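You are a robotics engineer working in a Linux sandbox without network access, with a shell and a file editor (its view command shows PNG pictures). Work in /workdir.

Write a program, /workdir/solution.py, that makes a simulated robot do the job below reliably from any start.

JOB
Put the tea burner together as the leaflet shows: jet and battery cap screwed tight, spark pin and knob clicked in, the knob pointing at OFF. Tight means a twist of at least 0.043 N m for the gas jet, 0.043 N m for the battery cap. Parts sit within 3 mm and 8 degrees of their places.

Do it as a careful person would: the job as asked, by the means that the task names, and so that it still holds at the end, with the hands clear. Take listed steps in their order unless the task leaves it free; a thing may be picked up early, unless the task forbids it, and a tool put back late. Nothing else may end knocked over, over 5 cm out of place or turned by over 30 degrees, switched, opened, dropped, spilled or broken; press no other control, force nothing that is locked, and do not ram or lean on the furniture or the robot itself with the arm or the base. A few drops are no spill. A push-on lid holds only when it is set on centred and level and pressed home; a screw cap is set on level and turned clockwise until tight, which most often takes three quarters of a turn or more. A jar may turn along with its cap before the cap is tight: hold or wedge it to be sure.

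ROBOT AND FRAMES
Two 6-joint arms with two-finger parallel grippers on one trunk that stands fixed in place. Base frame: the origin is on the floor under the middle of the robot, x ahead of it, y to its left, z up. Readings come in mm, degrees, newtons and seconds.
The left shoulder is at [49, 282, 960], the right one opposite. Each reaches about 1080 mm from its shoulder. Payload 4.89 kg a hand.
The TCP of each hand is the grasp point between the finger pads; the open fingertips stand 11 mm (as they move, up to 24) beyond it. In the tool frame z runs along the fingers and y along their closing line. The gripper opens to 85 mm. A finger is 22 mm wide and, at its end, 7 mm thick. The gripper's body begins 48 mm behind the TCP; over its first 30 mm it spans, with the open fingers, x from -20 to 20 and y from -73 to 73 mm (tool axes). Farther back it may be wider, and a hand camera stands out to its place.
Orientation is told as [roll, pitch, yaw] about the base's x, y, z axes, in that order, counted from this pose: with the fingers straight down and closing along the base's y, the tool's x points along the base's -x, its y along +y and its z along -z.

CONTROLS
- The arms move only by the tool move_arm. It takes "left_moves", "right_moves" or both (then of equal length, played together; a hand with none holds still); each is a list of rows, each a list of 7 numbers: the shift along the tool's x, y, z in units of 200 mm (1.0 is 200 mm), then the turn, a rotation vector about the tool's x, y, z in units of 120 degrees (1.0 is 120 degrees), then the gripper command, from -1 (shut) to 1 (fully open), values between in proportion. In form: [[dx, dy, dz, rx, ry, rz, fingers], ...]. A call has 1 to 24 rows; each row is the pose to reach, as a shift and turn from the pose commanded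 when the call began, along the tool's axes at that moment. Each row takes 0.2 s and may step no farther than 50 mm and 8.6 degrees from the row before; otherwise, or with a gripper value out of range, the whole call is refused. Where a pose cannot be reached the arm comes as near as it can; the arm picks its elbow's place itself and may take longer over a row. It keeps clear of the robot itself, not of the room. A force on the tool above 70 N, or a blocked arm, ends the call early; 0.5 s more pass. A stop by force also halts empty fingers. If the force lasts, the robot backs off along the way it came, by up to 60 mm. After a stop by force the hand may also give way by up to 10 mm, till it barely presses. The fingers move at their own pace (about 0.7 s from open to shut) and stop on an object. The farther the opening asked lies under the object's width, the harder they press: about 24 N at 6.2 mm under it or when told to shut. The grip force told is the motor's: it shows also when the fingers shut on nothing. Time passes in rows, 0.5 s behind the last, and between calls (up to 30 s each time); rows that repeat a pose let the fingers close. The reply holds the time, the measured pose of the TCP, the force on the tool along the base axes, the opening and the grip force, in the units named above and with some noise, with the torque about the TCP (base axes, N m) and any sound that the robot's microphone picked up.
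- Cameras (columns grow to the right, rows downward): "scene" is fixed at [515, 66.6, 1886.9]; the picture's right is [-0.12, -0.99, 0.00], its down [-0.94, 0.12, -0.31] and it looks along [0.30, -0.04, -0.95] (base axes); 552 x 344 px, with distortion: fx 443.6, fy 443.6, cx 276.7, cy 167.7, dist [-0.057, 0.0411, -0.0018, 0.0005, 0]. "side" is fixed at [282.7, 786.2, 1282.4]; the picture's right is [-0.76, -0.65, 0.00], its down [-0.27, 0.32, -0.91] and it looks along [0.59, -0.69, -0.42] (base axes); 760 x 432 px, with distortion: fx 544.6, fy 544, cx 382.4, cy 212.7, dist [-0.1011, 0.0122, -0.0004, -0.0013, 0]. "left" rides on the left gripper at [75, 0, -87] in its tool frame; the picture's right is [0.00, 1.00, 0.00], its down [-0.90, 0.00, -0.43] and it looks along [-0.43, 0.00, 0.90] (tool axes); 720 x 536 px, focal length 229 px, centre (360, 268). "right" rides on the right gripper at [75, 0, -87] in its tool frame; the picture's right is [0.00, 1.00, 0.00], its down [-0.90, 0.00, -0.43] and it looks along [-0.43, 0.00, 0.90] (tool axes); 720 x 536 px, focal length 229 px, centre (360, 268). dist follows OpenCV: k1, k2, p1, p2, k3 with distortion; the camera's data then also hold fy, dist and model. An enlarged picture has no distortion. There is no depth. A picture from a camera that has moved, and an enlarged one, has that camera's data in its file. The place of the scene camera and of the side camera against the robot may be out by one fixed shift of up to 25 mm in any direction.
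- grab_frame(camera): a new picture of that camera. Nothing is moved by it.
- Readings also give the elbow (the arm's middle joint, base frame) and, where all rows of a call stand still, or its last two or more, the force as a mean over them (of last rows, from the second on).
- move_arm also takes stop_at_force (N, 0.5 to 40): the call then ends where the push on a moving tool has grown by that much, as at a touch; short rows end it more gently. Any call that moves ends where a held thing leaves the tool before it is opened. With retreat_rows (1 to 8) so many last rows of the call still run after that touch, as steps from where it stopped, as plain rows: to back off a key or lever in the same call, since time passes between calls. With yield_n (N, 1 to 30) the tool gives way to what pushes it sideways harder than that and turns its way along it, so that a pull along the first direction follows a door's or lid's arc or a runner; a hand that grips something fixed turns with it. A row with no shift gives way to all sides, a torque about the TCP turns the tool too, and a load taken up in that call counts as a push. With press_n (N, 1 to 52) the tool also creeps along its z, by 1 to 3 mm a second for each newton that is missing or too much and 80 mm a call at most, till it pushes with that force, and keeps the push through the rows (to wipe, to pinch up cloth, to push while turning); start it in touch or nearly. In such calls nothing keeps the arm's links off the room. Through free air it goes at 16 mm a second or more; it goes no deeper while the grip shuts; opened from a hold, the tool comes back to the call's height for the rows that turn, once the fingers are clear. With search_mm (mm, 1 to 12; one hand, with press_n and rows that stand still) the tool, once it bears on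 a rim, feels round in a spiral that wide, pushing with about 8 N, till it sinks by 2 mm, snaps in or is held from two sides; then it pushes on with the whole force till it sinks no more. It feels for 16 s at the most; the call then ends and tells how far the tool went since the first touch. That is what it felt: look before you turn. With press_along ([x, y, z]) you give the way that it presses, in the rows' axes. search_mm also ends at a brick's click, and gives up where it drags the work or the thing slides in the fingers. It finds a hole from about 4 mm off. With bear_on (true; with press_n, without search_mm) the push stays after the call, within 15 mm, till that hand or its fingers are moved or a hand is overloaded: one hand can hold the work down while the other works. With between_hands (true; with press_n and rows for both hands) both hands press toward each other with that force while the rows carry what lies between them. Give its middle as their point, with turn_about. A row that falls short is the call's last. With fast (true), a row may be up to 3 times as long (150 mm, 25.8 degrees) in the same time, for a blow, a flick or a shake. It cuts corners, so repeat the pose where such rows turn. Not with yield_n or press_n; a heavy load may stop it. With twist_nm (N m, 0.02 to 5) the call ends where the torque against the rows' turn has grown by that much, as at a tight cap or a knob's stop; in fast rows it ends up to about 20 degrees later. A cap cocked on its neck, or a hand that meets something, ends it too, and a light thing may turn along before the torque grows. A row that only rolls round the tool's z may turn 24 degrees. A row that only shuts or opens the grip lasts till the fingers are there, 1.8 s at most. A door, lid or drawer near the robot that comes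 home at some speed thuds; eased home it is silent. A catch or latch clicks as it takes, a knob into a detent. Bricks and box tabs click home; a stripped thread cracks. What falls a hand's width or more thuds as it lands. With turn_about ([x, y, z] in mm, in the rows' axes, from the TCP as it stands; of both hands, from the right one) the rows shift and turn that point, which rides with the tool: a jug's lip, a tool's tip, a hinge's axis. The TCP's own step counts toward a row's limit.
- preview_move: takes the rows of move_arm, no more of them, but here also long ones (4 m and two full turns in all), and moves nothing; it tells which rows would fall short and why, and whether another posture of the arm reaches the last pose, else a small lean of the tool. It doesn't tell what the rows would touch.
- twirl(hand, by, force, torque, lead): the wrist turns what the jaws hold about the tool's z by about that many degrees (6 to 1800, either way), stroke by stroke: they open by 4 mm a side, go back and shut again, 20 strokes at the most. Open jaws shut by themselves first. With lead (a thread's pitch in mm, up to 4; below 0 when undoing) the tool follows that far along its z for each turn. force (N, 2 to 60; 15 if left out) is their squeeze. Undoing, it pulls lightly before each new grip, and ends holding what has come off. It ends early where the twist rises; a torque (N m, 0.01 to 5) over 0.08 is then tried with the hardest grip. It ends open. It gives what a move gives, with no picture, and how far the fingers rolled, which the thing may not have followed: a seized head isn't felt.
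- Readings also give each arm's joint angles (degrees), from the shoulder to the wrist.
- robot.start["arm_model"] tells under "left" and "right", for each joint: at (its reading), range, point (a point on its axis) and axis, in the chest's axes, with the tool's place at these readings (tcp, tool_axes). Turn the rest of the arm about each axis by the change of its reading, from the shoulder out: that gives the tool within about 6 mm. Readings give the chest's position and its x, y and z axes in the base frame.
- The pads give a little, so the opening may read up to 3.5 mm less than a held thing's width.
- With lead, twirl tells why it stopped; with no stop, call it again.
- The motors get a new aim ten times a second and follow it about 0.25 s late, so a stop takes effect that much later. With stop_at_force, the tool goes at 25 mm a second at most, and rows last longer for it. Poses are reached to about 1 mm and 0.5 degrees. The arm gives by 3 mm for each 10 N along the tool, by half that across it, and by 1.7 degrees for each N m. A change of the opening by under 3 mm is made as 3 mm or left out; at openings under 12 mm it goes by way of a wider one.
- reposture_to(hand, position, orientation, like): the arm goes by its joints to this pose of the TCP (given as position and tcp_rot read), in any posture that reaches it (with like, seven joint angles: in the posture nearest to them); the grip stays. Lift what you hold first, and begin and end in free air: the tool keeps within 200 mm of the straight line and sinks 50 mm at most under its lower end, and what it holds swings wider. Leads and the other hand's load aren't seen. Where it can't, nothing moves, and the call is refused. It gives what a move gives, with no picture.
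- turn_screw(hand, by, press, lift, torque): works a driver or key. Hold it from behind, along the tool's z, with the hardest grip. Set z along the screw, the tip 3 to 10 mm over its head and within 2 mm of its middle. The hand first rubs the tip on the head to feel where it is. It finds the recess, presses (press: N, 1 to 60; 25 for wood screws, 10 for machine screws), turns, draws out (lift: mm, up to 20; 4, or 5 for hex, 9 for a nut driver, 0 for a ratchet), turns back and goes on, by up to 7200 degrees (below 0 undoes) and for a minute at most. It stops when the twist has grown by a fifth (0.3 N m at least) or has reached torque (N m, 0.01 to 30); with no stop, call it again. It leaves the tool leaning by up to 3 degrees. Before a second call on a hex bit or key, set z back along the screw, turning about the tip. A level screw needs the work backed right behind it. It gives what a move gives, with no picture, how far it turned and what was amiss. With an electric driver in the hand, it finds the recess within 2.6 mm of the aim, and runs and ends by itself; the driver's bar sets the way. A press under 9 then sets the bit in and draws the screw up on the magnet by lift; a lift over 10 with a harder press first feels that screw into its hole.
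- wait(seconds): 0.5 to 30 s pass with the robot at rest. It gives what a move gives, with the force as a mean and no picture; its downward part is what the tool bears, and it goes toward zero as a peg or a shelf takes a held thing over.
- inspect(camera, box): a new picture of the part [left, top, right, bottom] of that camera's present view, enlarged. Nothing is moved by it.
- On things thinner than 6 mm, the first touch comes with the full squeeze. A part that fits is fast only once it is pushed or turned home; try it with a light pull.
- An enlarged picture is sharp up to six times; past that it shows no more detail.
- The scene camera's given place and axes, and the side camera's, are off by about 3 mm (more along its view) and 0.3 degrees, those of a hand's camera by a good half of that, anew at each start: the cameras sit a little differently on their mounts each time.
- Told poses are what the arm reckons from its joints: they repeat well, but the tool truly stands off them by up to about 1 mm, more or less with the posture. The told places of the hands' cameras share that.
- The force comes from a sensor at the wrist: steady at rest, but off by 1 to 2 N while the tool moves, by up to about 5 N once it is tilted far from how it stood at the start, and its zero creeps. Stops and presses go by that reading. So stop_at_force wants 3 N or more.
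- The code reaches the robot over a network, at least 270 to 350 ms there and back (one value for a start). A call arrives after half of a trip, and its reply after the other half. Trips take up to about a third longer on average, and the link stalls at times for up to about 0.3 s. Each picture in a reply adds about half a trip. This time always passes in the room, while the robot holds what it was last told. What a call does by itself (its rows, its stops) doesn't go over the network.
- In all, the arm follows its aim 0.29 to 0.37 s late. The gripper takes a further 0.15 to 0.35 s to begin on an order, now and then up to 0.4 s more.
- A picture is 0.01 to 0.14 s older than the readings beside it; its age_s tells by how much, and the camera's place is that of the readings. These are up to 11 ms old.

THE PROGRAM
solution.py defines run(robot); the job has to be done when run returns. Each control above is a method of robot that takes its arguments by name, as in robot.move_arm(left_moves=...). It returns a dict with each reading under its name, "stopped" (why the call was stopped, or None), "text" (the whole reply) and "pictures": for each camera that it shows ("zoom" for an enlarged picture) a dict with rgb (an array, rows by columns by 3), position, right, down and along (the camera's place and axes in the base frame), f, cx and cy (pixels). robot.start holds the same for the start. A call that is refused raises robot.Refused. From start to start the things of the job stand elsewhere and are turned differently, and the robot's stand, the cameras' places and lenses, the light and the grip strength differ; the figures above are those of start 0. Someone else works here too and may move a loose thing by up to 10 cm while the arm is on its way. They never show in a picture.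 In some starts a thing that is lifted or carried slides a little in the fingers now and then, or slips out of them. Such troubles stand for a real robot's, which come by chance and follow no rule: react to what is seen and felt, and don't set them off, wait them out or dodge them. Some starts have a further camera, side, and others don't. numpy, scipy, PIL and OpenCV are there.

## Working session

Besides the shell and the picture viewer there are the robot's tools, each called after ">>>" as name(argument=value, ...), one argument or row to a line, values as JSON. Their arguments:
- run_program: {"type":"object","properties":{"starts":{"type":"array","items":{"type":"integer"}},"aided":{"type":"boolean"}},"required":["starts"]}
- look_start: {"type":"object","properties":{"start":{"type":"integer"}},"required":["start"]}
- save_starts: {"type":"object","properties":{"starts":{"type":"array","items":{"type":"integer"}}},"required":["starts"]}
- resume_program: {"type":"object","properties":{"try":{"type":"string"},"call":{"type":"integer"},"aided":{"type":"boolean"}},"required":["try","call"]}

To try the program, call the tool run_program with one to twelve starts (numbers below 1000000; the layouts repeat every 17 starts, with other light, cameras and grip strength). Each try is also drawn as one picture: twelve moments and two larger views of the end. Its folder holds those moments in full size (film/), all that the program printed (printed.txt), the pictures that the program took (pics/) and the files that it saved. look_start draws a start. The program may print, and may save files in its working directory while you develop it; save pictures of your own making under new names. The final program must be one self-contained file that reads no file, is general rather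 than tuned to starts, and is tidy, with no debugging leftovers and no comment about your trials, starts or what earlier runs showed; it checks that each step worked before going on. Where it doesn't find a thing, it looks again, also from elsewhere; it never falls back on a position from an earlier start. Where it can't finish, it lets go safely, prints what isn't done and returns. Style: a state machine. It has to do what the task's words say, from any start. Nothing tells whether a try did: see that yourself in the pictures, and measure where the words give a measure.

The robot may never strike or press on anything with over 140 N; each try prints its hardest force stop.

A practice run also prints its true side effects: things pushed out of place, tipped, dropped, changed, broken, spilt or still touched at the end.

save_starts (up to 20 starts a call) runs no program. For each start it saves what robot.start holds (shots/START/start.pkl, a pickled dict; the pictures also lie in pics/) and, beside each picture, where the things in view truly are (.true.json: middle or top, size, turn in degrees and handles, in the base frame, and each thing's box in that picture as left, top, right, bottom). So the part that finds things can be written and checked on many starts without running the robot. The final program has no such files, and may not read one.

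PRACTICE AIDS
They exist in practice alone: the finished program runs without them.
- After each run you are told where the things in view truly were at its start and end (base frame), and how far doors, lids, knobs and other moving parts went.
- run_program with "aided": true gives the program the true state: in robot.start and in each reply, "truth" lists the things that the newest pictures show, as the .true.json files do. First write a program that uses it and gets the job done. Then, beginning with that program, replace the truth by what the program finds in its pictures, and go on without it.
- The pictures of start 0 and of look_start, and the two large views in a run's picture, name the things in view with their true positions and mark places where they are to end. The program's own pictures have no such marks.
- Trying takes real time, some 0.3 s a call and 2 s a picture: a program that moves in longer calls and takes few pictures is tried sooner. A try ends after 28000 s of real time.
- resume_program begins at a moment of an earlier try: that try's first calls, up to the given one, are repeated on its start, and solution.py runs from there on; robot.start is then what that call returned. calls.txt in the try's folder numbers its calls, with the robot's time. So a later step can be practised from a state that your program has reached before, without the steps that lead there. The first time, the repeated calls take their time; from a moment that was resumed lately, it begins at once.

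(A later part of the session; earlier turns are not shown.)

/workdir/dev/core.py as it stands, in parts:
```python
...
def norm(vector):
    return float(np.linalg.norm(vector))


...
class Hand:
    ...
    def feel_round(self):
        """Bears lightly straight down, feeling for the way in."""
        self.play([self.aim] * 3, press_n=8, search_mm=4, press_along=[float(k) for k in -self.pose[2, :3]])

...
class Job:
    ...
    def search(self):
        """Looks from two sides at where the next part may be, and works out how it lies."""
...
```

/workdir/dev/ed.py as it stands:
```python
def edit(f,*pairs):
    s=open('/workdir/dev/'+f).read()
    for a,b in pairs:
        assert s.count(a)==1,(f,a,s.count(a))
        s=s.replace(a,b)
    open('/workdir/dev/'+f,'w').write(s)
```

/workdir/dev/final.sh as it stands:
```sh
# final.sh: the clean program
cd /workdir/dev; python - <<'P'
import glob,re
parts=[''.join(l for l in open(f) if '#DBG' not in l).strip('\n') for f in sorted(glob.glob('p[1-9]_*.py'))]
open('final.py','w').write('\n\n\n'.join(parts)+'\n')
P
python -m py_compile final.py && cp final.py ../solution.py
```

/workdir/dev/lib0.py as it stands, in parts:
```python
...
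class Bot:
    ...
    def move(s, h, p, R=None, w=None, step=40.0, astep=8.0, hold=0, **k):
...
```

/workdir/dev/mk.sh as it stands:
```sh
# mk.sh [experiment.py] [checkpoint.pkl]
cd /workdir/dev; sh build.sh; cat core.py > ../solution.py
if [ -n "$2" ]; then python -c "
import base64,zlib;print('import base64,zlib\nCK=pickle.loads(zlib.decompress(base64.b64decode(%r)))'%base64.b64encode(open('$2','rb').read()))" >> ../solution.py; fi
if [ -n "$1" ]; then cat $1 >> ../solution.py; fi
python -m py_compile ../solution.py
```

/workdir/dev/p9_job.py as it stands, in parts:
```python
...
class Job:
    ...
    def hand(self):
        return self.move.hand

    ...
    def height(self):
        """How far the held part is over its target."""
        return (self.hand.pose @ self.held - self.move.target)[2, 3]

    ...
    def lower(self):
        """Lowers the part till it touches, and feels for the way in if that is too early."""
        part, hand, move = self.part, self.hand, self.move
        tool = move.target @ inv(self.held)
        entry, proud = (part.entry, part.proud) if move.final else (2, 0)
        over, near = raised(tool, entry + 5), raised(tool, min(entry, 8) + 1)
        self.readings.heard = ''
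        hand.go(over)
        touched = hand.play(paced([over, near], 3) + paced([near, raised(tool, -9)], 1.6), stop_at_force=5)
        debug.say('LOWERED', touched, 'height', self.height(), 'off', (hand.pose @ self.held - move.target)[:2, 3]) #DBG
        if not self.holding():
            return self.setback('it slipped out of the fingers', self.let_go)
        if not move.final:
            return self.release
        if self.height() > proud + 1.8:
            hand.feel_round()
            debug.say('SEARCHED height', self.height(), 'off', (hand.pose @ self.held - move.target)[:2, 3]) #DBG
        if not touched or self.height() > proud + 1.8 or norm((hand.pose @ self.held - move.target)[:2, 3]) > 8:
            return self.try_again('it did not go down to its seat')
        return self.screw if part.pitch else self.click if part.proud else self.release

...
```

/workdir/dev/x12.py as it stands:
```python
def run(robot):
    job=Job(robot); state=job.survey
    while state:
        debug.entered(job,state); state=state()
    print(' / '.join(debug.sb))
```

```bash
cd /workdir/dev; cat > u21.py <<'E'
import glob,re,collections,numpy as np
H=collections.defaultdict(list); S=collections.defaultdict(list); C=collections.defaultdict(list)
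for f in sorted(glob.glob('../runs/0[3-9]*/log.txt')):
    part=None; final=False; h=None
    for l in open(f):
        m=re.search(r'PLAN ([a-z ]+?) -?\d\S* \w+ (final|VIA)',l)
        if m: part,final=m[1],m[2]=='final'
        m=re.search(r'LOWERED (\w+) height (\S+)',l)
        if m and final: h=float(m[2]); H[part].append(h)
        m=re.search(r'SEARCHED height (\S+) off \[(.*)\]',l)
        if m: S[part].append('%s:%.1f>%.1f(%.1f)'%(f.split('/')[2].replace('start',''),h,float(m[1]),np.hypot(*eval(m[2]))))
        m=re.search(r'CHECK ([a-z ]+) \[.*moved \[([^]]*)\]',l)
        if m: C[m[1]].append(eval(m[2]))
for p,v in H.items():
    c=np.array(C[p])
    print(p,len(v),np.percentile(v,[0,5,50,90,95,100]).round(1),'check dz',np.median(c[:,2]).round(1),'dxy',np.percentile(np.hypot(c[:,0],c[:,1]),[50,90,100]).round(1)); print('    ',' '.join(S[p]))
E
python u21.py; grep -n -A32 "^PARTS" p3_parts.py; grep -n -A14 "def feel_round" p5_arm.py
```

```text
gas jet 74 [3.  3.2 3.6 4.3 5.6 8.2] check dz 0.7 dxy [0.6 1.1 3.3]
     030_22:6.3>4.8(2.8) 047_281:8.2>5.9(1.2) 047_281:7.8>5.7(1.4) 047_281:7.6>5.5(0.7)
drip ring 73 [-4.7 -1.6 -0.6 -0.2  0.   6.1] check dz -1.0 dxy [0.5 1.  6.1]
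     042_242:6.1>-0.7(7.5) 042_242:3.1>4.0(4.4)
spark pin 70 [4.3 5.2 5.9 6.7 7.3 7.9] check dz -0.3 dxy [0.8 2.  2.5]
     
burner cup 67 [-0.4 -0.3  0.   0.3  0.4  9.3] check dz -0.2 dxy [0.5 0.9 1.2]
     042_244:2.8>-1.4(2.2) 042_249:9.3>1.0(1.2)
flame ring 67 [-0.8 -0.3 -0.   0.2  0.4  0.7] check dz -0.1 dxy [0.5 0.8 1.3]
     
burner cap 67 [-0.6 -0.4 -0.   0.2  0.3  1.7] check dz -0.4 dxy [0.5 0.9 2.1]
     
pan support 69 [-1.  -0.2  0.5  2.2  4.4  5.9] check dz 0.3 dxy [0.7 1.4 2.5]
     030_65:3.6>1.7(5.0) 042_232:5.9>0.1(1.6) 045_256:2.2>-2.3(2.9) 045_260:5.6>2.0(2.5) 045_260:4.1>0.3(1.0) 047_274:2.4>3.1(3.4) 047_285:5.5>0.4(3.0) 048_334:4.6>2.1(1.9)
trivet 69 [-1.1 -0.5  0.3  2.2  2.7  3.3] check dz 0.4 dxy [0.6 1.8 3.9]
     031_49:3.3>0.8(3.3) 041_231:1.9>0.1(4.4) 042_238:2.2>2.0(4.0) 042_238:2.2>1.2(2.3) 042_244:2.8>-0.1(1.7) 047_274:2.2>0.4(2.1) 048_300:2.8>0.9(3.8) 048_300:2.5>0.1(3.3) 048_334:3.2>0.3(2.9) 048_351:2.0>0.1(3.7)
knob collar 66 [-0.3 -0.2  0.1  0.3  0.5  5. ] check dz -0.6 dxy [0.7 1.  1.7]
     047_274:5.0>-0.1(2.2)
gas knob 66 [ 0.8  1.1  9.4 10.5 10.8 11.5] check dz -0.2 dxy [1.2 1.7 2.7]
     030_22:10.3>1.8(0.6) 030_31:11.3>1.1(2.0) 031_22:10.6>1.4(1.6) 031_50:9.9>1.2(0.9) 031_51:10.1>1.1(2.0) 033_201:9.7>1.1(2.2) 033_208:10.6>2.5(1.2) 037_208:10.1>2.1(2.0) 041_225:8.4>1.3(2.1) 041_227:10.2>1.7(1.6) 041_230:9.3>1.2(2.2) 041_231:9.2>1.1(0.6) 041_234:9.4>0.5(2.2) 041_235:9.4>1.1(0.9) 042_236:4.4>1.5(1.2) 042_238:10.8>0.8(2.2) 042_239:10.1>1.5(2.0) 042_241:9.4>0.8(1.7) 042_243:10.4>2.1(1.6) 045_250:11.5>3.0(1.7) 045_251:10.4>1.4(1.6) 045_252:9.8>1.3(1.9) 045_253:10.5>2.4(0.6) 045_255:9.4>1.0(1.4) 045_257:10.6>1.7(2.0) 045_260:10.2>2.0(2.0) 045_261:10.2>1.5(2.1) 047_274:9.8>1.8(1.5) 047_276:11.0>1.9(1.9) 047_277:9.1>1.3(2.3) 047_279:9.9>1.5(0.4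) 047_281:9.7>0.7(1.6) 047_282:5.9>1.0(1.8) 047_284:9.6>2.0(1.9) 047_285:10.2>1.7(1.2) 048_283:10.0>1.7(1.1) 048_290:10.1>1.4(1.7) 048_300:10.3>2.1(1.7) 048_307:10.5>1.3(2.1) 048_317:9.9>2.0(1.3) 048_334:9.5>1.6(1.2) 048_351:10.3>2.0(1.1)
battery 66 [-0.6 -0.5 -0.2  0.2  2.3 39.2] check dz 0.1 dxy [1.2 1.9 2.2]
     042_232:2.6>-0.2(2.1) 047_282:39.1>-0.8(2.0) 047_285:3.6>-0.3(1.3) 048_307:3.0>-0.3(1.8)
battery cap 67 [2.8 3.1 3.9 4.5 5.9 7.7] check dz -0.9 dxy [1.1 1.5 2.6]
     030_31:7.5>3.3(0.9) 030_39:7.1>4.3(0.3) 030_65:6.3>2.8(0.8) 042_232:7.7>4.9(1.8)
214:    def feel_round(self):
215-        """Bears lightly straight down, feeling for the way in."""
216-        self.play([self.aim] * 3, press_n=8, search_mm=4, press_along=[float(k) for k in -self.pose[2, :3]])
217-
218-    def route(self, start, goal, relief, load=NO_POINTS, fast=False):
219-        """Rows that rise, cross over everything in the way, and come straight down on the goal."""
220-        fingers = [gripper_points(round(opening), 4) for opening in (self.opening, self.asked)]
221-        sagging = load + np.outer(np.linalg.norm(load[:, :2], axis=1), [0, 0, SAG])
222-        bulk = np.vstack([*fingers, HOUSING, load, sagging])
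223-        path = self.blend(start, goal)
224-        for _ in range(2):
225-            path = [path[0], *map(self.within_reach, path[1:-1]), path[-1]]
226-            poses = np.array(path)
227-            from_ends = np.min([np.linalg.norm((poses - end)[:, :2, 3], axis=1) for end in (start, goal)], 0)
228-            heights = poses[:, 2, 3]
```

```bash
cd /workdir/dev; sed -n 1,40p p3_parts.py; sed -n 58,200p p3_parts.py
```

```text
# ---------------------------------------------------------------- the things of the job
# Each shape stands on z = 0. The body's origin is under its burner, and x points to its back.

DECK, FRONT = 70.0, -169.3
LABEL = [(FRONT, -100, 24), (FRONT, 100, 24), (FRONT, 100, 54), (FRONT, -100, 54)]
PIN_SOCKET = (36.0, 0.0)
VALVE = (-133.0, -60.0)
BATTERY_TUBE = (-133.0, 65.0)
DIAGONALS = (45, 135, 225, 315)

BODY = Shape(
    prism(GREY, rounded(FRONT, 100.7, -115, 115, 12.5), 8, DECK, 1.4, upright_edges=False).where(lambda p: p[:, 2] > 9),
    *[Shape().add(edges=edge_line(a, b, (-1, 0, 0), (-1, 0, 0))) for a, b in zip(LABEL, np.roll(LABEL, 1, 0))],
    lathe(YELLOW, (6, 0), (6, 27), (0, 27)).at(shift(100, -70, 32) @ turn(y=90)),
    Shape(
        lathe(GREY, (15.9, 0), (15.9, 2.2), (15.1, 3), (9, 3)),
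        lathe(YELLOW, (9, 3), (9, 12.2), (8.2, 13), (2.8, 13), (2.8, 16.5), (2, 18.3), (0, 18.3)),
        lathe(BLACK, (6.5, 0.6), (6.5, 8.3), (3.2, 8.3), (2.3, 7.4)).at(shift(*PIN_SOCKET)),
        lathe(GREY, (7.8, 0), (7.8, 4.8), (5.3, 4.9), (4.4, 4)).at(shift(78)).around(*DIAGONALS),
        lathe(GREY, (8, 0), (8, 7.3), (7.1, 8.3), (3, 8.3)).at(shift(*VALVE)),
        lathe(YELLOW, (3, 8.3), (3, 19), (2.1, 20.2), (0, 20.2)).at(shift(*VALVE)),
        lathe(BLACK, (10.5, 0), (10.5, 12), (8.8, 12), (7.8, 11), (7.8, 0)).at(shift(*BATTERY_TUBE)),
    ).at(shift(z=DECK)))

SHAPES = {
    'body': BODY,
    'gas jet': Shape(
        prism(YELLOW, hexagon(14.2), 0, 10), prism(YELLOW, hexagon(9.6), 10, 11.5).where(lambda p: p[:, 2] > 11.4),
        Shape().add(edges=edge_line((7.1, 4.1, 10), (4.8, 2.8, 11.5), UP, UP)).around(*range(0, 360, 60)),
        lathe(BLACK, (0.7, 11.5), (0, 11.5))),
    'drip ring': Shape(
        lathe(GREY, (53, 0), (63.5, 5.5), (65.5, 16), (63.2, 16), (61.3, 8), (52.4, 2.4), (16.8, 2.4))
        .where(lambda p: np.hypot(p[:, 0] - PIN_SOCKET[0], p[:, 1]) > 7.3),
        lathe(GREY, (7.3, 2.4), (7.2, 2.4)).at(shift(*PIN_SOCKET))),
    'spark pin': Shape(
        lathe(GREY, (0, 0), (1.75, 0), (1.75, 7), (5, 7), (5, 32), (4, 33), (1, 33), (1, 39), (0, 39))),
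    'burner cup': lathe(GREY, (9.5, 0), (15, 0), (15, 11.5), (29, 22), (29, 33), (26, 33), (25, 32), (25, 25),
                        (9.5, 25), (9.5, 0)),
    'flame ring': lathe(YELLOW, (18, 0), (24.4, 0), (24.4, 6), (29, 6), (29, 16), (19, 16), (18, 15), (18, 0)),
    'burner cap': lathe(BLACK, (0, 0), (17.2, 0), (17.2, 6), (27, 6), (27, 11), (0, 12)),
}
```

```bash
cd /workdir/dev; grep -n "entry" p[1-9]_*.py | head -30; grep -n -A45 "^class Part" p6_plan.py p3_parts.py | cut -d- -f3- | head -120
```

```text
p6_plan.py:62:    entry: float                # how far over its seat it begins to go in
p7_survey.py:210:        return max(found, key=lambda entry: entry[0])
p8_hunt.py:149:    _, score, pose = max(found, key=lambda entry: entry[0], default=(0.0, 0.0, lead))
p9_job.py:392:        over = raised(move.target, self.part.entry + 12 if move.final else 15) @ inv(self.held)
p9_job.py:437:        entry, proud = (part.entry, part.proud) if move.final else (2, 0)
p9_job.py:438:        over, near = raised(tool, entry + 5), raised(tool, min(entry, 8) + 1)
p9_job.py:570:            fast = self.move.final and self.height() < self.part.entry and self.hand.push(8, 8)
p6_plan.py:58:class Part:
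    """One step of the leaflet."""
    name: str
    seat: np.ndarray            # its pose on the body
    entry: float                # how far over its seat it begins to go in
    symmetry: tuple             # the turns about its axis that leave it alike
    grips: list
    mate: str = 'body'          # what it is aimed by
    proud: float = 0.0          # how far over its seat it stays till it is clicked or screwed home
    pitch: float = 0.0          # of its thread, if it has one
    turns: float = 0.0          # that its thread takes
    lies: bool = False          # whether it rests on its side, as the spark pin does
    reversible: bool = False    # whether it is alike either way up
    plain: float = 0.4          # the share of its edges that must show; those of thin bars are faint

    @property
    def shape(self):
        return SHAPES[self.name]

    @property
    def rest(self):
        return PIN_LYING if self.lies else np.eye(4)

    @property
    def keyed(self):
        """Whether its turn about its axis matters in the end."""
        return self.symmetry != ROUND and not self.pitch


PIN_LYING = shift(z=5) @ turn(y=90) @ shift(z=-19.5)
PIN_IN_BLOCK = shift(26, 0, 15)
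PARTS = {part.name: part for part in (
    Part('gas jet', on_deck(0, 0, 13), 5.5, SIXTHS, pinches((0, 0, 6), 14.2, 1.8, yaws=(90,)),
         proud=3.5, pitch=1.0, turns=3),
    Part('drip ring', on_deck(0, 0, 0), 9, (0,),
         about_axis(pinches((0, 63.6, 12), 4.8, 7.5, (0,), roll=-9)
                    + pinches((0, 63.6, 12), 4.8, 7.5, (180,), roll=9), ROUND)),
    Part('spark pin', on_deck(*PIN_SOCKET, 1.3), 7.5, ROUND,
         pinches((0, 0, 26), 10, 17)
         + pinches((3, 0, 5), 10, 1, BOTH_WAYS, STEEP_LEANS, rest=PIN_LYING)
         + [grip for x in (-15, 15) for grip in pinches((x, 0, 5), 10, 1, BOTH_WAYS, (0,), cost=1.5, rest=PIN_LYING)]
         + [grip for y in (0, -6, 6) for grip in pinches((0, y, 5), 39, 1, (90, 270), (0,), cost=3, rest=PIN_LYING)],
         proud=7.0, lies=True),
    Part('burner cup', on_deck(0, 0, 3), 11, ROUND, pinches((0, 0, 27), 58, 20)),
    Part('flame ring', on_deck(0, 0, 30), 7, ROUND, pinches((0, 0, 11.5), 58, 7.2), 'burner cup'),
    Part('burner cap', on_deck(0, 0, 40), 7, ROUND, pinches((0, 0, 9), 54, 7.0), 'flame ring'),
```

```bash
cd /workdir/dev; sed -n 100,122p p6_plan.py; python - <<'E'
import glob,re
for f in sorted(glob.glob('../runs/0[3-9]*/log.txt')):
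    part=None;L=[]
    for l in open(f):
        m=re.search(r'PLAN ([a-z ]+?) -?\d\S* \w+ (final|VIA)',l)
        if m: part=m[1]
        if part=='pan support' and re.search('HELD|SLID|LOWERED|SEARCHED|CHECK|SETBACK',l): L.append(re.sub(r'\[[^|]*\| yaw \S+','',l.strip()[10:].replace('pan support ',''))[:75])
    if any('SEARCHED' in l for l in L): print(f[8:-8]); print('\n'.join('   '+l for l in L))
E
```

```text
         proud=7.0, lies=True),
    Part('burner cup', on_deck(0, 0, 3), 11, ROUND, pinches((0, 0, 27), 58, 20)),
    Part('flame ring', on_deck(0, 0, 30), 7, ROUND, pinches((0, 0, 11.5), 58, 7.2), 'burner cup'),
    Part('burner cap', on_deck(0, 0, 40), 7, ROUND, pinches((0, 0, 9), 54, 7.0), 'flame ring'),
    Part('pan support', on_deck(0, 0, 0.5), 5, QUARTERS,
         about_axis(pinches((0, 60.2, 59), 45.5, 54, BOTH_WAYS, LEANS + (40, -40, 47, -47))
                    + pinches((72, 0, 54), 5, 40, BOTH_WAYS, cost=15), (45,)), plain=0.25),
    Part('trivet', on_deck(0, 0, 57.5), 8, QUARTERS, pinches((29, 0, 16), 4.6, 10, BOTH_WAYS), 'pan support',
         plain=0.33),
    Part('knob collar', on_deck(*VALVE, 0), 9, ROUND, pinches((0, 0, 5), 48, 1.5), reversible=True),
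    Part('gas knob', on_deck(*VALVE, 8.5), 12, (0,), knob_grips(), proud=2.0),
    Part('battery', on_deck(*BATTERY_TUBE, -28), 40, ROUND, pinches((0, 0, 45.5), 14.2, 41.7)),
    Part('battery cap', on_deck(*BATTERY_TUBE, 4), 10, ROUND, pinches((0, 0, 16), 30, 10),
         proud=4.0, pitch=2.0, turns=2),
)}
BLOCK = Part('block', np.eye(4), 0, (0,),
             [grip for x in (0, -20, 20) for grip in pinches((x, 0, 17), 50, 12.5, BOTH_WAYS, cost=abs(x) / 20)])


# ---------------------------------------------------------------- planning a carry

TIGHT, SNUG, EASY, ROOMY, WRIST_ROOM = 1.5, 4.5, 10.5, 19.5, 60.0
STEEPEST = 58.0
030_start65
   HELD  tilt 0.0] 0.55 moved [-0.3, -0.1, 0.8] turn [0.1, -0.0, 0.3]
   LOWERED True height 3.57 off [0.6, 0.0]
   SEARCHED height 1.72 off [-4.9, 1.0]
   CHECK  tilt 0.2] 0.56 moved [-1.5, 0.3, 0.3] turn [-0.1, 0.2, -0.0]
042_start232
   HELD  tilt 0.5] 0.49 moved [-1.0, 0.6, 1.3] turn [0.7, -0.0, 0.2]
   LOWERED True height 5.89 off [0.8, 1.2]
   SEARCHED height 0.10 off [-1.2, 1.1]
   CHECK  tilt 0.6] 0.53 moved [-1.2, 2.2, 0.7] turn [-0.4, -0.4, 0.2]
045_start256
   HELD  tilt 0.4] 0.51 moved [0.0, -0.9, -0.2] turn [0.0, -0.1, -0.4]
   LOWERED True height 2.19 off [1.4, 0.5]
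   SEARCHED height -2.31 off [-0.0, 2.9]
   CHECK  tilt 0.3] 0.53 moved [1.7, 0.7, -0.9] turn [0.2, -0.2, 0.0]
045_start260
   HELD  tilt 0.6] 0.45 moved [0.2, 0.4, 1.5] turn [-0.6, -0.0, -0.4]
   LOWERED True height 5.58 off [-0.6, 0.6]
   SEARCHED height 2.05 off [2.3, -1.0]
   SETBACK it did not go down to its seat -> carry
   HELD  tilt 3.9] 0.41 moved [-2.8, 3.2, 1.9] turn [2.3, 2.2, -0.4]
   LOWERED True height 4.08 off [-0.3, -0.1]
   SEARCHED height 0.26 off [-0.4, -0.9]
   CHECK  tilt 0.2] 0.56 moved [-1.7, 0.2, 0.3] turn [-0.1, -0.1, 1.5]
047_start274
   HELD  tilt 1.1] 0.19 moved [0.7, -0.6, 0.2] turn [-0.6, -1.1, 0.1]
   SLID  tilt 2.2] 0.59 moved [-2.5, -2.1, -6.2] turn [-1.6, 1.5, 0.1]
   LOWERED True height 2.36 off [-0.1, 0.4]
   SEARCHED height 3.08 off [-3.4, -0.0]
   SETBACK it did not go down to its seat -> carry
   HELD  tilt 0.8] 0.44 moved [1.7, -1.2, -0.3] turn [-0.6, -0.4, -0.4]
   LOWERED True height 1.61 off [-0.7, -0.6]
   CHECK  tilt 0.2] 0.59 moved [-0.2, 0.0, 2.0] turn [0.1, -0.1, 0.4]
047_start285
   HELD  tilt 0.7] 0.48 moved [-0.7, -0.2, 0.7] turn [-0.6, 0.1, -0.8]
   LOWERED True height 5.47 off [0.1, 0.1]
   SEARCHED height 0.38 off [2.6, -1.4]
   CHECK  tilt 0.6] 0.56 moved [1.8, -1.0, 2.3] turn [0.2, -0.5, -0.0]
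048_start334
   HELD  tilt 0.4] 0.63 moved [-0.8, -0.3, 1.0] turn [-0.1, -0.1, 0.6]
   LOWERED True height 4.62 off [0.6, -0.2]
   SEARCHED height 2.11 off [0.3, 1.9]
   SETBACK it did not go down to its seat -> carry
   HELD  tilt 0.9] 0.64 moved [0.7, -1.6, -1.3] turn [-1.0, -0.2, -0.4]
   LOWERED True height 0.96 off [0.2, -0.2]
   CHECK  tilt 0.4] 0.65 moved [0.3, -0.5, -0.1] turn [-0.2, 0.3, 0.2]
```

```bash
cd /workdir/dev; python - <<'E'
from ed import edit
edit('p6_plan.py',
('''    plain: float = 0.4 ''','''    slack: float = 1.8          # how much too early it may touch; a wide one that hangs askew touches with one side
    plain: float = 0.4 '''),
("cost=15), (45,)), plain=0.25),","cost=15), (45,)), slack=3.0, plain=0.25),"),
("""'pan support',
         plain=0.33),""","""'pan support',
         slack=4.5, plain=0.33),"""))
edit('p9_job.py',
('''        if self.height() > proud + 1.8:
            hand.feel_round()''','''        if self.height() > proud + part.slack:
            hand.feel_round()'''),
('''        if not touched or self.height() > proud + 1.8 or norm((hand.pose @ self.held - move.target)[:2, 3]) > 8:
''','''        aside = norm((hand.pose @ self.held - move.target)[:2, 3])
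        if not touched or self.height() > proud + part.slack or aside > 8:
'''))
E
sh mk.sh x12.py; awk 'length>120' p[1-9]_*.py | grep -v DBG
```

```text
(no output)
```

>>> run_program(
  starts=[368,286,287,288,289,291,293,294,295,296,297,298],
)

```text
start 368: the program ran to its end; ended at 482 s after 221 calls; force stops 0; side effects: none; picture: runs/049_start368/film.png
truly, at the start (base frame, mm): tea burner body middle [845.0, -99.0, 785.0], turned -87.0 degrees; drip ring middle [901.0, -468.0, 748.0], turned 85.0 degrees; burner cup middle [746.0, -293.0, 756.0], turned -15.0 degrees; flame ring middle [725.0, -478.0, 748.0], turned -28.0 degrees; burner cap middle [885.0, -307.0, 746.0], turned -88.0 degrees; pan support middle [863.0, 255.0, 772.0], turned 3.0 degrees; tea pan trivet middle [682.0, 225.0, 750.0], turned -123.0 degrees; knob collar middle [709.0, -571.0, 744.0], turned -168.0 degrees; battery middle [712.0, 110.0, 765.0], turned -10.0 degrees; gas jet middle [754.0, -379.0, 746.0], turned 147.0 degrees; spark pin middle [737.0, 111.0, 745.0], turned 75.0 degrees; gas knob middle [1049.0, 66.0, 753.0], turned -161.0 degrees; battery cap middle [822.0, 108.0, 752.0], turned -134.0 degrees; parts block middle [705.0, 78.0, 751.0], turned -93.0 degrees
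truly, at the end (base frame, mm): tea burner body middle [845.0, -99.0, 785.0], turned -88.0 degrees; drip ring middle [867.0, -98.0, 818.0], turned -88.0 degrees; burner cup middle [867.0, -98.0, 830.0], turned 3.0 degrees; flame ring middle [867.0, -99.0, 848.0], turned 4.0 degrees; burner cap middle [868.0, -98.0, 856.0], turned -71.0 degrees; pan support middle [867.0, -99.0, 842.0], turned 2.0 degrees; tea pan trivet middle [868.0, -99.0, 877.0], turned -178.0 degrees; knob collar middle [736.0, -164.0, 814.0], turned -120.0 degrees; battery middle [732.0, -39.0, 807.0], turned -23.0 degrees; gas jet middle [867.0, -98.0, 829.0], turned -43.0 degrees; spark pin middle [903.0, -97.0, 831.0], turned 80.0 degrees; gas knob middle [737.0, -164.0, 832.0], turned -89.0 degrees; battery cap middle [731.0, -39.0, 826.0], turned 19.0 degrees
The tea burner is put together.
59 pin: no grip on is fr

start 286: the program ran to its end; ended at 535 s after 246 calls; force stops 0; side effects: none; picture: runs/049_start286/film.png
truly, at the start (base frame, mm): tea burner body middle [859.0, -174.0, 785.0], turned -89.0 degrees; drip ring middle [1018.0, -501.0, 748.0], turned -138.0 degrees; burner cup middle [816.0, -350.0, 756.0], turned -134.0 degrees; flame ring middle [692.0, -495.0, 748.0], turned -143.0 degrees; burner cap middle [829.0, -445.0, 746.0], turned -94.0 degrees; pan support middle [927.0, 235.0, 772.0], turned -82.0 degrees; tea pan trivet middle [697.0, 191.0, 750.0], turned -93.0 degrees; knob collar middle [794.0, -564.0, 744.0], turned -28.0 degrees; battery middle [681.0, -25.0, 765.0], turned 43.0 degrees; gas jet middle [692.0, -424.0, 746.0], turned 103.0 degrees; gas knob middle [984.0, -13.0, 753.0], turned 41.0 degrees; battery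 cap middle [871.0, -10.0, 752.0], turned -176.0 degrees; parts block middle [799.0, 79.0, 751.0], turned -106.0 degrees
truly, at the end (base frame, mm): tea burner body middle [859.0, -174.0, 785.0], turned -89.0 degrees; drip ring middle [881.0, -174.0, 818.0], turned -88.0 degrees; burner cup middle [881.0, -174.0, 830.0], turned -73.0 degrees; flame ring middle [881.0, -175.0, 848.0], turned -127.0 degrees; burner cap middle [882.0, -174.0, 856.0], turned -77.0 degrees; pan support middle [882.0, -175.0, 842.0], turned -89.0 degrees; tea pan trivet middle [883.0, -175.0, 877.0], turned -179.0 degrees; knob collar middle [749.0, -237.0, 814.0], turned -12.0 degrees; battery middle [747.0, -112.0, 807.0], turned 44.0 degrees; gas jet middle [881.0, -174.0, 829.0], turned -104.0 degrees; gas knob middle [750.0, -237.0, 832.0], turned -89.0 degrees; battery cap middle [747.0, -112.0, 826.0], turned 80.0 degrees
The tea burner is put together.
58 pin: no grip on is fr

start 287: the program ran to its end; ended at 508 s after 228 calls; force stops 0; side effects: none; picture: runs/049_start287/film.png
truly, at the start (base frame, mm): tea burner body middle [874.0, -88.0, 785.0], turned -89.0 degrees; drip ring middle [913.0, -513.0, 748.0], turned -180.0 degrees; burner cup middle [859.0, -379.0, 756.0], turned -6.0 degrees; flame ring middle [673.0, -367.0, 748.0], turned 42.0 degrees; burner cap middle [782.0, -334.0, 746.0], turned -8.0 degrees; pan support middle [953.0, 329.0, 772.0], turned -129.0 degrees; tea pan trivet middle [760.0, 247.0, 750.0], turned -83.0 degrees; knob collar middle [782.0, -408.0, 744.0], turned 81.0 degrees; battery middle [692.0, 146.0, 765.0], turned -4.0 degrees; gas jet middle [669.0, -160.0, 746.0], turned 66.0 degrees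; spark pin middle [828.0, 90.0, 745.0], turned 123.0 degrees; gas knob middle [1019.0, 100.0, 753.0], turned -169.0 degrees; battery cap middle [898.0, 145.0, 752.0], turned -14.0 degrees; parts block middle [725.0, 80.0, 751.0], turned -90.0 degrees
truly, at the end (base frame, mm): tea burner body middle [873.0, -89.0, 785.0], turned -89.0 degrees; drip ring middle [895.0, -89.0, 818.0], turned -89.0 degrees; burner cup middle [895.0, -88.0, 830.0], turned 11.0 degrees; flame ring middle [895.0, -88.0, 848.0], turned 58.0 degrees; burner cap middle [895.0, -87.0, 856.0], turned 8.0 degrees; pan support middle [896.0, -89.0, 842.0], turned -179.0 degrees; tea pan trivet middle [897.0, -89.0, 877.0], turned -89.0 degrees; knob collar middle [763.0, -151.0, 814.0], turned 112.0 degrees; battery middle [761.0, -26.0, 807.0], turned -18.0 degrees; gas jet middle [896.0, -88.0, 829.0], turned 121.0 degrees; spark pin middle [932.0, -88.0, 830.0], turned -177.0 degrees; gas knob middle [764.0, -151.0, 832.0], turned -89.0 degrees; battery cap middle [762.0, -26.0, 826.0], turned 138.0 degrees
The tea burner is put together.

start 288: the program ran to its end; ended at 505 s after 228 calls; force stops 0; side effects: none; picture: runs/049_start288/film.png
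truly, at the start (base frame, mm): tea burner body middle [875.0, -45.0, 785.0], turned -86.0 degrees; drip ring middle [947.0, -401.0, 748.0], turned -68.0 degrees; burner cup middle [1026.0, -248.0, 756.0], turned 170.0 degrees; flame ring middle [907.0, -233.0, 748.0], turned 30.0 degrees; burner cap middle [813.0, -261.0, 746.0], turned 165.0 degrees; pan support middle [1058.0, 340.0, 772.0], turned 13.0 degrees; tea pan trivet middle [820.0, 403.0, 750.0], turned 129.0 degrees; knob collar middle [823.0, -538.0, 744.0], turned -55.0 degrees; battery middle [685.0, 244.0, 765.0], turned -179.0 degrees; gas jet middle [739.0, -197.0, 746.0], turned 174.0 degrees; spark pin middle [788.0, 184.0, 745.0], turned 109.0 degrees; gas knob middle [966.0, 190.0, 753.0], turned -50.0 degrees; battery cap middle [926.0, 122.0, 752.0], turned 127.0 degrees; parts block middle [775.0, 130.0, 751.0], turned -90.0 degrees
truly, at the end (base frame, mm): tea burner body middle [875.0, -45.0, 785.0], turned -86.0 degrees; drip ring middle [896.0, -44.0, 818.0], turned -86.0 degrees; burner cup middle [897.0, -44.0, 830.0], turned 174.0 degrees; flame ring middle [898.0, -44.0, 848.0], turned 18.0 degrees; burner cap middle [898.0, -43.0, 856.0], turned -176.0 degrees; pan support middle [897.0, -44.0, 842.0], turned 4.0 degrees; tea pan trivet middle [897.0, -45.0, 877.0], turned 94.0 degrees; knob collar middle [768.0, -112.0, 814.0], turned -21.0 degrees; battery middle [760.0, 12.0, 807.0], turned 155.0 degrees; gas jet middle [897.0, -44.0, 829.0], turned 168.0 degrees; spark pin middle [933.0, -42.0, 831.0], turned -178.0 degrees; gas knob middle [768.0, -112.0, 832.0], turned -86.0 degrees; battery cap middle [760.0, 12.0, 826.0], turned -34.0 degrees
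The tea burner is put together.

start 289: the program ran to its end; ended at 513 s after 240 calls; force stops 0; side effects: none; picture: runs/049_start289/film.png
truly, at the start (base frame, mm): tea burner body middle [888.0, 50.0, 785.0], turned -90.0 degrees; drip ring middle [853.0, -374.0, 748.0], turned -171.0 degrees; burner cup middle [955.0, -142.0, 756.0], turned 79.0 degrees; flame ring middle [819.0, -124.0, 748.0], turned 178.0 degrees; burner cap middle [850.0, -230.0, 746.0], turned -155.0 degrees; pan support middle [1040.0, 400.0, 772.0], turned 1.0 degrees; tea pan trivet middle [858.0, 390.0, 750.0], turned -70.0 degrees; knob collar middle [706.0, -282.0, 744.0], turned 166.0 degrees; battery middle [700.0, 120.0, 765.0], turned 123.0 degrees; gas jet middle [763.0, -181.0, 746.0], turned -120.0 degrees; spark pin middle [754.0, 219.0, 745.0], turned 161.0 degrees; gas knob middle [900.0, 252.0, 753.0], turned -8.0 degrees; battery cap middle [845.0, 197.0, 752.0], turned 84.0 degrees; parts block middle [743.0, 254.0, 751.0], turned -101.0 degrees
truly, at the end (base frame, mm): tea burner body middle [887.0, 50.0, 785.0], turned -90.0 degrees; drip ring middle [910.0, 50.0, 818.0], turned -89.0 degrees; burner cup middle [910.0, 50.0, 830.0], turned 94.0 degrees; flame ring middle [909.0, 50.0, 848.0], turned 148.0 degrees; burner cap middle [910.0, 50.0, 856.0], turned -125.0 degrees; pan support middle [911.0, 50.0, 842.0], turned 0.0 degrees; tea pan trivet middle [911.0, 50.0, 877.0], turned -90.0 degrees; knob collar middle [776.0, -10.0, 814.0], turned -179.0 degrees; battery middle [776.0, 115.0, 807.0], turned 123.0 degrees; gas jet middle [910.0, 50.0, 829.0], turned -75.0 degrees; spark pin middle [946.0, 50.0, 830.0],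 turned 91.0 degrees; gas knob middle [777.0, -10.0, 832.0], turned -90.0 degrees; battery cap middle [777.0, 115.0, 826.0], turned -38.0 degrees
The tea burner is put together.
76 pin: no grip on is fr

start 291: the program ran to its end; ended at 588 s after 254 calls; force stops 0; side effects: none; picture: runs/049_start291/film.png
truly, at the start (base frame, mm): tea burner body middle [838.0, 50.0, 785.0], turned -90.0 degrees; drip ring middle [1001.0, -291.0, 748.0], turned 156.0 degrees; burner cup middle [902.0, -140.0, 756.0], turned -32.0 degrees; flame ring middle [796.0, -133.0, 748.0], turned -128.0 degrees; burner cap middle [737.0, -301.0, 746.0], turned 66.0 degrees; pan support middle [902.0, 448.0, 772.0], turned -177.0 degrees; tea pan trivet middle [697.0, 433.0, 750.0], turned -171.0 degrees; knob collar middle [1000.0, -119.0, 744.0], turned 45.0 degrees; battery middle [667.0, 80.0, 765.0], turned -176.0 degrees; gas jet middle [667.0, -122.0, 746.0], turned -8.0 degrees; spark pin middle [667.0, 160.0, 745.0], turned 138.0 degrees; gas knob middle [952.0, 211.0, 753.0], turned -92.0 degrees; battery cap middle [885.0, 260.0, 752.0], turned 108.0 degrees; parts block middle [725.0, 230.0, 751.0], turned -90.0 degrees
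truly, at the end (base frame, mm): tea burner body middle [837.0, 50.0, 785.0], turned -90.0 degrees; drip ring middle [859.0, 50.0, 818.0], turned -90.0 degrees; burner cup middle [860.0, 50.0, 830.0], turned -33.0 degrees; flame ring middle [861.0, 50.0, 848.0], turned -83.0 degrees; burner cap middle [861.0, 51.0, 856.0], turned 110.0 degrees; pan support middle [861.0, 50.0, 842.0], turned 90.0 degrees; tea pan trivet middle [861.0, 50.0, 877.0], turned 180.0 degrees; knob collar middle [726.0, -10.0, 814.0], turned 15.0 degrees; battery middle [726.0, 115.0, 807.0], turned -176.0 degrees; gas jet middle [860.0, 50.0, 829.0], turned 90.0 degrees; spark pin middle [896.0, 50.0, 830.0], turned 178.0 degrees; gas knob middle [727.0, -10.0, 832.0], turned -89.0 degrees; battery cap middle [727.0, 115.0, 826.0], turned -119.0 degrees
The tea burner is put together.
121 cap: not where had be / 132 cap: slipped out of t

start 293: the program ran to its end; ended at 687 s after 289 calls; force stops 0; side effects: none; picture: runs/049_start293/film.png
truly, at the start (base frame, mm): tea burner body middle [876.0, -74.0, 785.0], turned -92.0 degrees; drip ring middle [974.0, -521.0, 748.0], turned 70.0 degrees; burner cup middle [956.0, -364.0, 756.0], turned 106.0 degrees; flame ring middle [744.0, -331.0, 748.0], turned 17.0 degrees; burner cap middle [854.0, -265.0, 746.0], turned -88.0 degrees; pan support middle [960.0, 335.0, 772.0], turned 55.0 degrees; tea pan trivet middle [768.0, 324.0, 750.0], turned 173.0 degrees; knob collar middle [714.0, -420.0, 744.0], turned 141.0 degrees; battery middle [744.0, 77.0, 765.0], turned 66.0 degrees; gas jet middle [792.0, -238.0, 746.0], turned -129.0 degrees; spark pin middle [784.0, 131.0, 745.0], turned -113.0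 degrees; gas knob middle [1063.0, 151.0, 753.0], turned -48.0 degrees; battery cap middle [924.0, 152.0, 752.0], turned 8.0 degrees; parts block middle [767.0, 167.0, 751.0], turned -99.0 degrees
truly, at the end (base frame, mm): tea burner body middle [876.0, -74.0, 785.0], turned -92.0 degrees; drip ring middle [899.0, -75.0, 818.0], turned -94.0 degrees; burner cup middle [899.0, -75.0, 830.0], turned 117.0 degrees; flame ring middle [898.0, -75.0, 848.0], turned 45.0 degrees; burner cap middle [898.0, -75.0, 856.0], turned -70.0 degrees; pan support middle [899.0, -76.0, 842.0], turned -2.0 degrees; tea pan trivet middle [899.0, -75.0, 877.0], turned 178.0 degrees; knob collar middle [763.0, -130.0, 814.0], turned 170.0 degrees; battery middle [767.0, -5.0, 807.0], turned 109.0 degrees; gas jet middle [899.0, -75.0, 829.0], turned -62.0 degrees; spark pin middle [935.0, -77.0, 831.0], turned -176.0 degrees; gas knob middle [763.0, -130.0, 832.0], turned -93.0 degrees; battery cap middle [768.0, -5.0, 826.0], turned 153.0 degrees
The tea burner is put together.
11 jet: not where had be / 91 pin: no grip on is fr / 157 cap: slipped out of t / 168 cap: not found again

start 294: the program ran to its end; ended at 545 s after 258 calls; force stops 0; side effects: none; picture: runs/049_start294/film.png
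truly, at the start (base frame, mm): tea burner body middle [888.0, -100.0, 785.0], turned -90.0 degrees; drip ring middle [978.0, -436.0, 748.0], turned -10.0 degrees; burner cup middle [813.0, -498.0, 756.0], turned 117.0 degrees; flame ring middle [942.0, -288.0, 748.0], turned -65.0 degrees; burner cap middle [832.0, -367.0, 746.0], turned 9.0 degrees; pan support middle [1102.0, 149.0, 772.0], turned -127.0 degrees; tea pan trivet middle [851.0, 278.0, 750.0], turned -9.0 degrees; knob collar middle [721.0, -483.0, 744.0], turned 131.0 degrees; battery middle [693.0, -7.0, 765.0], turned -22.0 degrees; gas jet middle [701.0, -249.0, 746.0], turned 133.0 degrees; spark pin middle [780.0, 66.0, 745.0], turned -101.0 degrees; gas knob middle [945.0, 87.0, 753.0], turned 78.0 degrees; battery cap middle [900.0, 152.0, 752.0], turned 69.0 degrees; parts block middle [751.0, 95.0, 751.0], turned -71.0 degrees
truly, at the end (base frame, mm): tea burner body middle [887.0, -100.0, 785.0], turned -90.0 degrees; drip ring middle [909.0, -100.0, 818.0], turned -90.0 degrees; burner cup middle [909.0, -101.0, 830.0], turned 147.0 degrees; flame ring middle [909.0, -101.0, 848.0], turned -96.0 degrees; burner cap middle [909.0, -101.0, 856.0], turned 24.0 degrees; pan support middle [910.0, -101.0, 842.0], turned 180.0 degrees; tea pan trivet middle [911.0, -101.0, 877.0], turned 0.0 degrees; knob collar middle [776.0, -160.0, 814.0], turned 161.0 degrees; battery middle [776.0, -35.0, 807.0], turned -37.0 degrees; gas jet middle [910.0, -100.0, 829.0], turned -151.0 degrees; spark pin middle [946.0, -100.0, 830.0], turned -168.0 degrees; gas knob middle [777.0, -160.0, 832.0], turned -90.0 degrees; battery cap middle [776.0, -35.0, 826.0], turned -142.0 degrees
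The tea burner is put together.
74 pin: no grip on is fr

start 295: the program ran to its end; ended at 516 s after 241 calls; force stops 0; side effects: none; picture: runs/049_start295/film.png
truly, at the start (base frame, mm): tea burner body middle [854.0, -104.0, 785.0], turned -95.0 degrees; drip ring middle [1027.0, -475.0, 748.0], turned 171.0 degrees; burner cup middle [850.0, -304.0, 756.0], turned 41.0 degrees; flame ring middle [719.0, -368.0, 748.0], turned -61.0 degrees; burner cap middle [848.0, -503.0, 746.0], turned -130.0 degrees; pan support middle [915.0, 335.0, 772.0], turned 8.0 degrees; tea pan trivet middle [717.0, 237.0, 750.0], turned 79.0 degrees; knob collar middle [734.0, -281.0, 744.0], turned 85.0 degrees; battery middle [661.0, 39.0, 765.0], turned -6.0 degrees; gas jet middle [649.0, -329.0, 746.0], turned 5.0 degrees; spark pin middle [797.0, 87.0, 745.0], turned -156.0 degrees; gas knob middle [964.0, 87.0, 753.0], turned -65.0 degrees; battery cap middle [877.0, 152.0, 752.0], turned 45.0 degrees; parts block middle [737.0, 113.0, 751.0], turned -119.0 degrees
truly, at the end (base frame, mm): tea burner body middle [854.0, -104.0, 785.0], turned -95.0 degrees; drip ring middle [876.0, -107.0, 818.0], turned -94.0 degrees; burner cup middle [876.0, -106.0, 830.0], turned 52.0 degrees; flame ring middle [877.0, -106.0, 848.0], turned -51.0 degrees; burner cap middle [877.0, -106.0, 856.0], turned -104.0 degrees; pan support middle [877.0, -106.0, 842.0], turned -5.0 degrees; tea pan trivet middle [877.0, -106.0, 877.0], turned -5.0 degrees; knob collar middle [738.0, -154.0, 814.0], turned 51.0 degrees; battery middle [749.0, -30.0, 807.0], turned -11.0 degrees; gas jet middle [876.0, -106.0, 829.0], turned -170.0 degrees; gas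 knob middle [739.0, -155.0, 832.0], turned -95.0 degrees; battery cap middle [749.0, -30.0, 826.0], turned -169.0 degrees
The tea burner is put together.
61 pin: no grip on is fr

start 296: the program ran to its end; ended at 534 s after 249 calls; force stops 0; side effects: none; picture: runs/049_start296/film.png
truly, at the start (base frame, mm): tea burner body middle [882.0, -7.0, 785.0], turned -91.0 degrees; drip ring middle [1025.0, -364.0, 748.0], turned -176.0 degrees; burner cup middle [821.0, -379.0, 756.0], turned 19.0 degrees; flame ring middle [874.0, -215.0, 748.0], turned -39.0 degrees; burner cap middle [762.0, -279.0, 746.0], turned -86.0 degrees; pan support middle [1012.0, 349.0, 772.0], turned 92.0 degrees; tea pan trivet middle [832.0, 386.0, 750.0], turned 30.0 degrees; knob collar middle [792.0, -525.0, 744.0], turned 171.0 degrees; battery middle [695.0, 29.0, 765.0], turned 83.0 degrees; gas jet middle [762.0, -165.0, 746.0], turned -78.0 degrees; spark pin middle [850.0, 208.0, 745.0], turned -107.0 degrees; gas knob middle [963.0, 167.0, 753.0], turned 12.0 degrees; battery cap middle [897.0, 185.0, 752.0], turned 112.0 degrees; parts block middle [789.0, 199.0, 751.0], turned -86.0 degrees
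truly, at the end (base frame, mm): tea burner body middle [881.0, -8.0, 785.0], turned -90.0 degrees; drip ring middle [903.0, -8.0, 818.0], turned -90.0 degrees; burner cup middle [904.0, -7.0, 830.0], turned 45.0 degrees; flame ring middle [904.0, -7.0, 848.0], turned -10.0 degrees; burner cap middle [903.0, -7.0, 856.0], turned -71.0 degrees; pan support middle [904.0, -8.0, 842.0], turned 90.0 degrees; tea pan trivet middle [905.0, -8.0, 877.0], turned 0.0 degrees; knob collar middle [770.0, -67.0, 814.0], turned -159.0 degrees; battery middle [771.0, 58.0, 807.0], turned 83.0 degrees; spark pin middle [939.0, -8.0, 830.0], turned -148.0 degrees; gas knob middle [770.0, -67.0, 832.0], turned -89.0 degrees; battery cap middle [771.0, 58.0, 826.0], turned -113.0 degrees
The tea burner is put together.
78 pin: no grip on is fr

start 297: the program ran to its end; ended at 572 s after 263 calls; force stops 0; side effects: none; picture: runs/049_start297/film.png
truly, at the start (base frame, mm): tea burner body middle [855.0, -52.0, 785.0], turned -86.0 degrees; drip ring middle [775.0, -433.0, 748.0], turned 172.0 degrees; burner cup middle [972.0, -324.0, 756.0], turned 150.0 degrees; flame ring middle [921.0, -420.0, 748.0], turned 39.0 degrees; burner cap middle [810.0, -249.0, 746.0], turned -72.0 degrees; pan support middle [1074.0, 327.0, 772.0], turned 179.0 degrees; tea pan trivet middle [807.0, 308.0, 750.0], turned 111.0 degrees; knob collar middle [715.0, -306.0, 744.0], turned -154.0 degrees; battery middle [663.0, -22.0, 765.0], turned 58.0 degrees; gas jet middle [655.0, -306.0, 746.0], turned 168.0 degrees; spark pin middle [788.0, 123.0, 745.0], turned 142.0 degrees; gas knob middle [1008.0, 140.0, 753.0], turned -58.0 degrees; battery cap middle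 [866.0, 151.0, 752.0], turned -100.0 degrees; parts block middle [720.0, 140.0, 751.0], turned -94.0 degrees
truly, at the end (base frame, mm): tea burner body middle [854.0, -52.0, 785.0], turned -86.0 degrees; drip ring middle [876.0, -50.0, 818.0], turned -86.0 degrees; burner cup middle [876.0, -51.0, 830.0], turned 168.0 degrees; flame ring middle [877.0, -51.0, 848.0], turned 73.0 degrees; burner cap middle [877.0, -52.0, 856.0], turned -83.0 degrees; pan support middle [878.0, -51.0, 842.0], turned -176.0 degrees; tea pan trivet middle [878.0, -52.0, 877.0], turned 94.0 degrees; knob collar middle [748.0, -119.0, 814.0], turned -135.0 degrees; battery middle [739.0, 5.0, 807.0], turned 62.0 degrees; gas jet middle [877.0, -51.0, 829.0], turned -116.0 degrees; spark pin middle [913.0, -48.0, 830.0], turned 24.0 degrees; gas knob middle [748.0, -119.0, 832.0], turned -87.0 degrees; battery cap middle [740.0, 5.0, 826.0], turned 55.0 degrees
The tea burner is put together.
139 cap: slipped out of t

start 298: the program ran to its end; ended at 551 s after 246 calls; force stops 0; side effects: none; picture: runs/049_start298/film.png
truly, at the start (base frame, mm): tea burner body middle [862.0, -16.0, 785.0], turned -96.0 degrees; drip ring middle [975.0, -369.0, 748.0], turned -179.0 degrees; burner cup middle [975.0, -208.0, 756.0], turned 102.0 degrees; flame ring middle [644.0, -270.0, 748.0], turned 116.0 degrees; burner cap middle [805.0, -270.0, 746.0], turned 33.0 degrees; pan support middle [924.0, 433.0, 772.0], turned 141.0 degrees; tea pan trivet middle [706.0, 344.0, 750.0], turned 67.0 degrees; knob collar middle [817.0, -491.0, 744.0], turned -38.0 degrees; battery middle [648.0, 117.0, 765.0], turned -122.0 degrees; gas jet middle [716.0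, -261.0, 746.0], turned 21.0 degrees; spark pin middle [747.0, 176.0, 745.0], turned -108.0 degrees; gas knob middle [874.0, 173.0, 753.0], turned 174.0 degrees; battery cap middle [848.0, 246.0, 752.0], turned -142.0 degrees; parts block middle [685.0, 193.0, 751.0], turned -83.0 degrees
truly, at the end (base frame, mm): tea burner body middle [862.0, -16.0, 785.0], turned -96.0 degrees; drip ring middle [884.0, -20.0, 818.0], turned -96.0 degrees; burner cup middle [884.0, -19.0, 830.0], turned 81.0 degrees; flame ring middle [885.0, -19.0, 848.0], turned 140.0 degrees; burner cap middle [885.0, -19.0, 856.0], turned 57.0 degrees; pan support middle [885.0, -18.0, 842.0], turned 174.0 degrees; tea pan trivet middle [886.0, -18.0, 877.0], turned 84.0 degrees; knob collar middle [745.0, -64.0, 814.0], turned -2.0 degrees; battery middle [759.0, 60.0, 807.0], turned -128.0 degrees; gas jet middle [884.0, -19.0, 829.0], turned 114.0 degrees; spark pin middle [920.0, -23.0, 830.0], turned 157.0 degrees; gas knob middle [746.0, -64.0, 832.0], turned -96.0 degrees; battery cap middle [759.0, 60.0, 826.0], turned 2.0 degrees
The tea burner is put together.
171 collar: not where had be
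```

```bash
cd /workdir/dev; for d in ../runs/04[89]*; do echo ${d##*/} $(grep -o "TIGHT [a-z ]* \w* [0-9.]*" $d/log.txt | sed 's/TIGHT//') "| snaps" $(grep "PRESSED" $d/log.txt | grep -c snap) "| pin" $(grep "CHECK spark pin" $d/log.txt | sed 's/.*tilt/tilt/' | cut -c1-45); done; sh final.sh; grep -n "debug\|DBG" ../solution.py; awk 'length>120' ../solution.py; wc ../solution.py; mkdir -p old/v38; cp p[1-9]_*.py old/v38/; cp ../solution.py old/final_v38.py; python -m pyflakes ../solution.py 2>&1 | head
```

```text
048_start283 gas jet True 1082.86 battery cap True 725.26 | snaps 2 | pin tilt 0.7] 0.80 moved [0.1, 0.7, -0.2] turn [0
048_start290 gas jet True 1082.82 battery cap True 722.30 | snaps 2 | pin tilt 0.2] 0.77 moved [0.7, -0.3, 0.4] turn [-
048_start292 gas jet True 1081.47 battery cap True 722.65 | snaps 2 | pin tilt 0.7] 0.81 moved [-0.4, 0.5, -0.5] turn [
048_start300 gas jet True 1080.90 battery cap True 723.64 | snaps 2 | pin tilt 0.6] 0.81 moved [-0.3, 0.9, 0.2] turn [0
048_start307 gas jet True 1082.44 battery cap True 725.06 | snaps 2 | pin tilt 0.5] 0.69 moved [1.1, -0.1, 0.0] turn [0
048_start317 gas jet True 1082.28 battery cap True 728.25 | snaps 2 | pin tilt 1.7] 0.81 moved [-0.1, 1.0, -0.5] turn [
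048_start334 gas jet True 1082.35 battery cap True 723.03 | snaps 2 | pin tilt 0.7] 0.86 moved [-0.2, 0.5, -0.5] turn [
048_start351 gas jet True 1082.08 battery cap True 723.50 | snaps 2 | pin tilt 0.9] 0.79 moved [-0.0, 0.6, -0.5] turn [
049_start286 gas jet True 1082.40 battery cap True 723.93 | snaps 2 | pin tilt 2.3] 0.82 moved [-0.5, 0.0, -0.6] turn [
049_start287 gas jet True 1080.67 battery cap True 722.87 | snaps 2 | pin tilt 0.5] 0.84 moved [-0.3, -0.3, 0.1] turn [
049_start288 gas jet True 1079.33 battery cap True 727.44 | snaps 2 | pin tilt 0.3] 0.82 moved [0.5, -0.1, -0.7] turn [
049_start289 gas jet True 1081.21 battery cap True 721.50 | snaps 2 | pin tilt 2.9] 0.61 moved [0.4, 2.1, -0.1] turn [2
049_start291 gas jet True 1082.22 battery cap True 723.32 | snaps 2 | pin tilt 0.9] 0.77 moved [-0.8, 0.5, -0.2] turn [
049_start293 gas jet True 1082.07 battery cap True 724.81 | snaps 2 | pin tilt 1.0] 0.82 moved [-0.5, 0.4, 0.2] turn [0
049_start294 gas jet True 1081.91 battery cap True 721.59 | snaps 2 | pin tilt 0.5] 0.80 moved [2.0, 0.2, -1.1] turn [0
049_start295 gas jet True 1082.90 battery cap True 723.05 | snaps 2 | pin tilt 0.5] 0.64 moved [0.0, 0.3, -0.4] turn [0
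049_start296 gas jet True 1082.04 battery cap True 723.96 | snaps 2 | pin tilt 0.3] 0.83 moved [1.3, 0.2, -0.9] turn [0
049_start297 gas jet True 1082.32 battery cap True 723.83 | snaps 2 | pin tilt 0.3] 0.67 moved [-0.2, -0.1, -0.9] turn
049_start298 gas jet True 1081.73 battery cap True 723.88 | snaps 2 | pin tilt 0.7] 0.81 moved [0.9, 0.4, -1.0] turn [0
049_start368 gas jet True 1081.50 battery cap True 723.16 | snaps 2 | pin tilt 1.0] 0.84 moved [-0.2, 1.2, -0.3] turn [
  1993  12174 100448 ../solution.py
python3.13: No module named pyflakes
```

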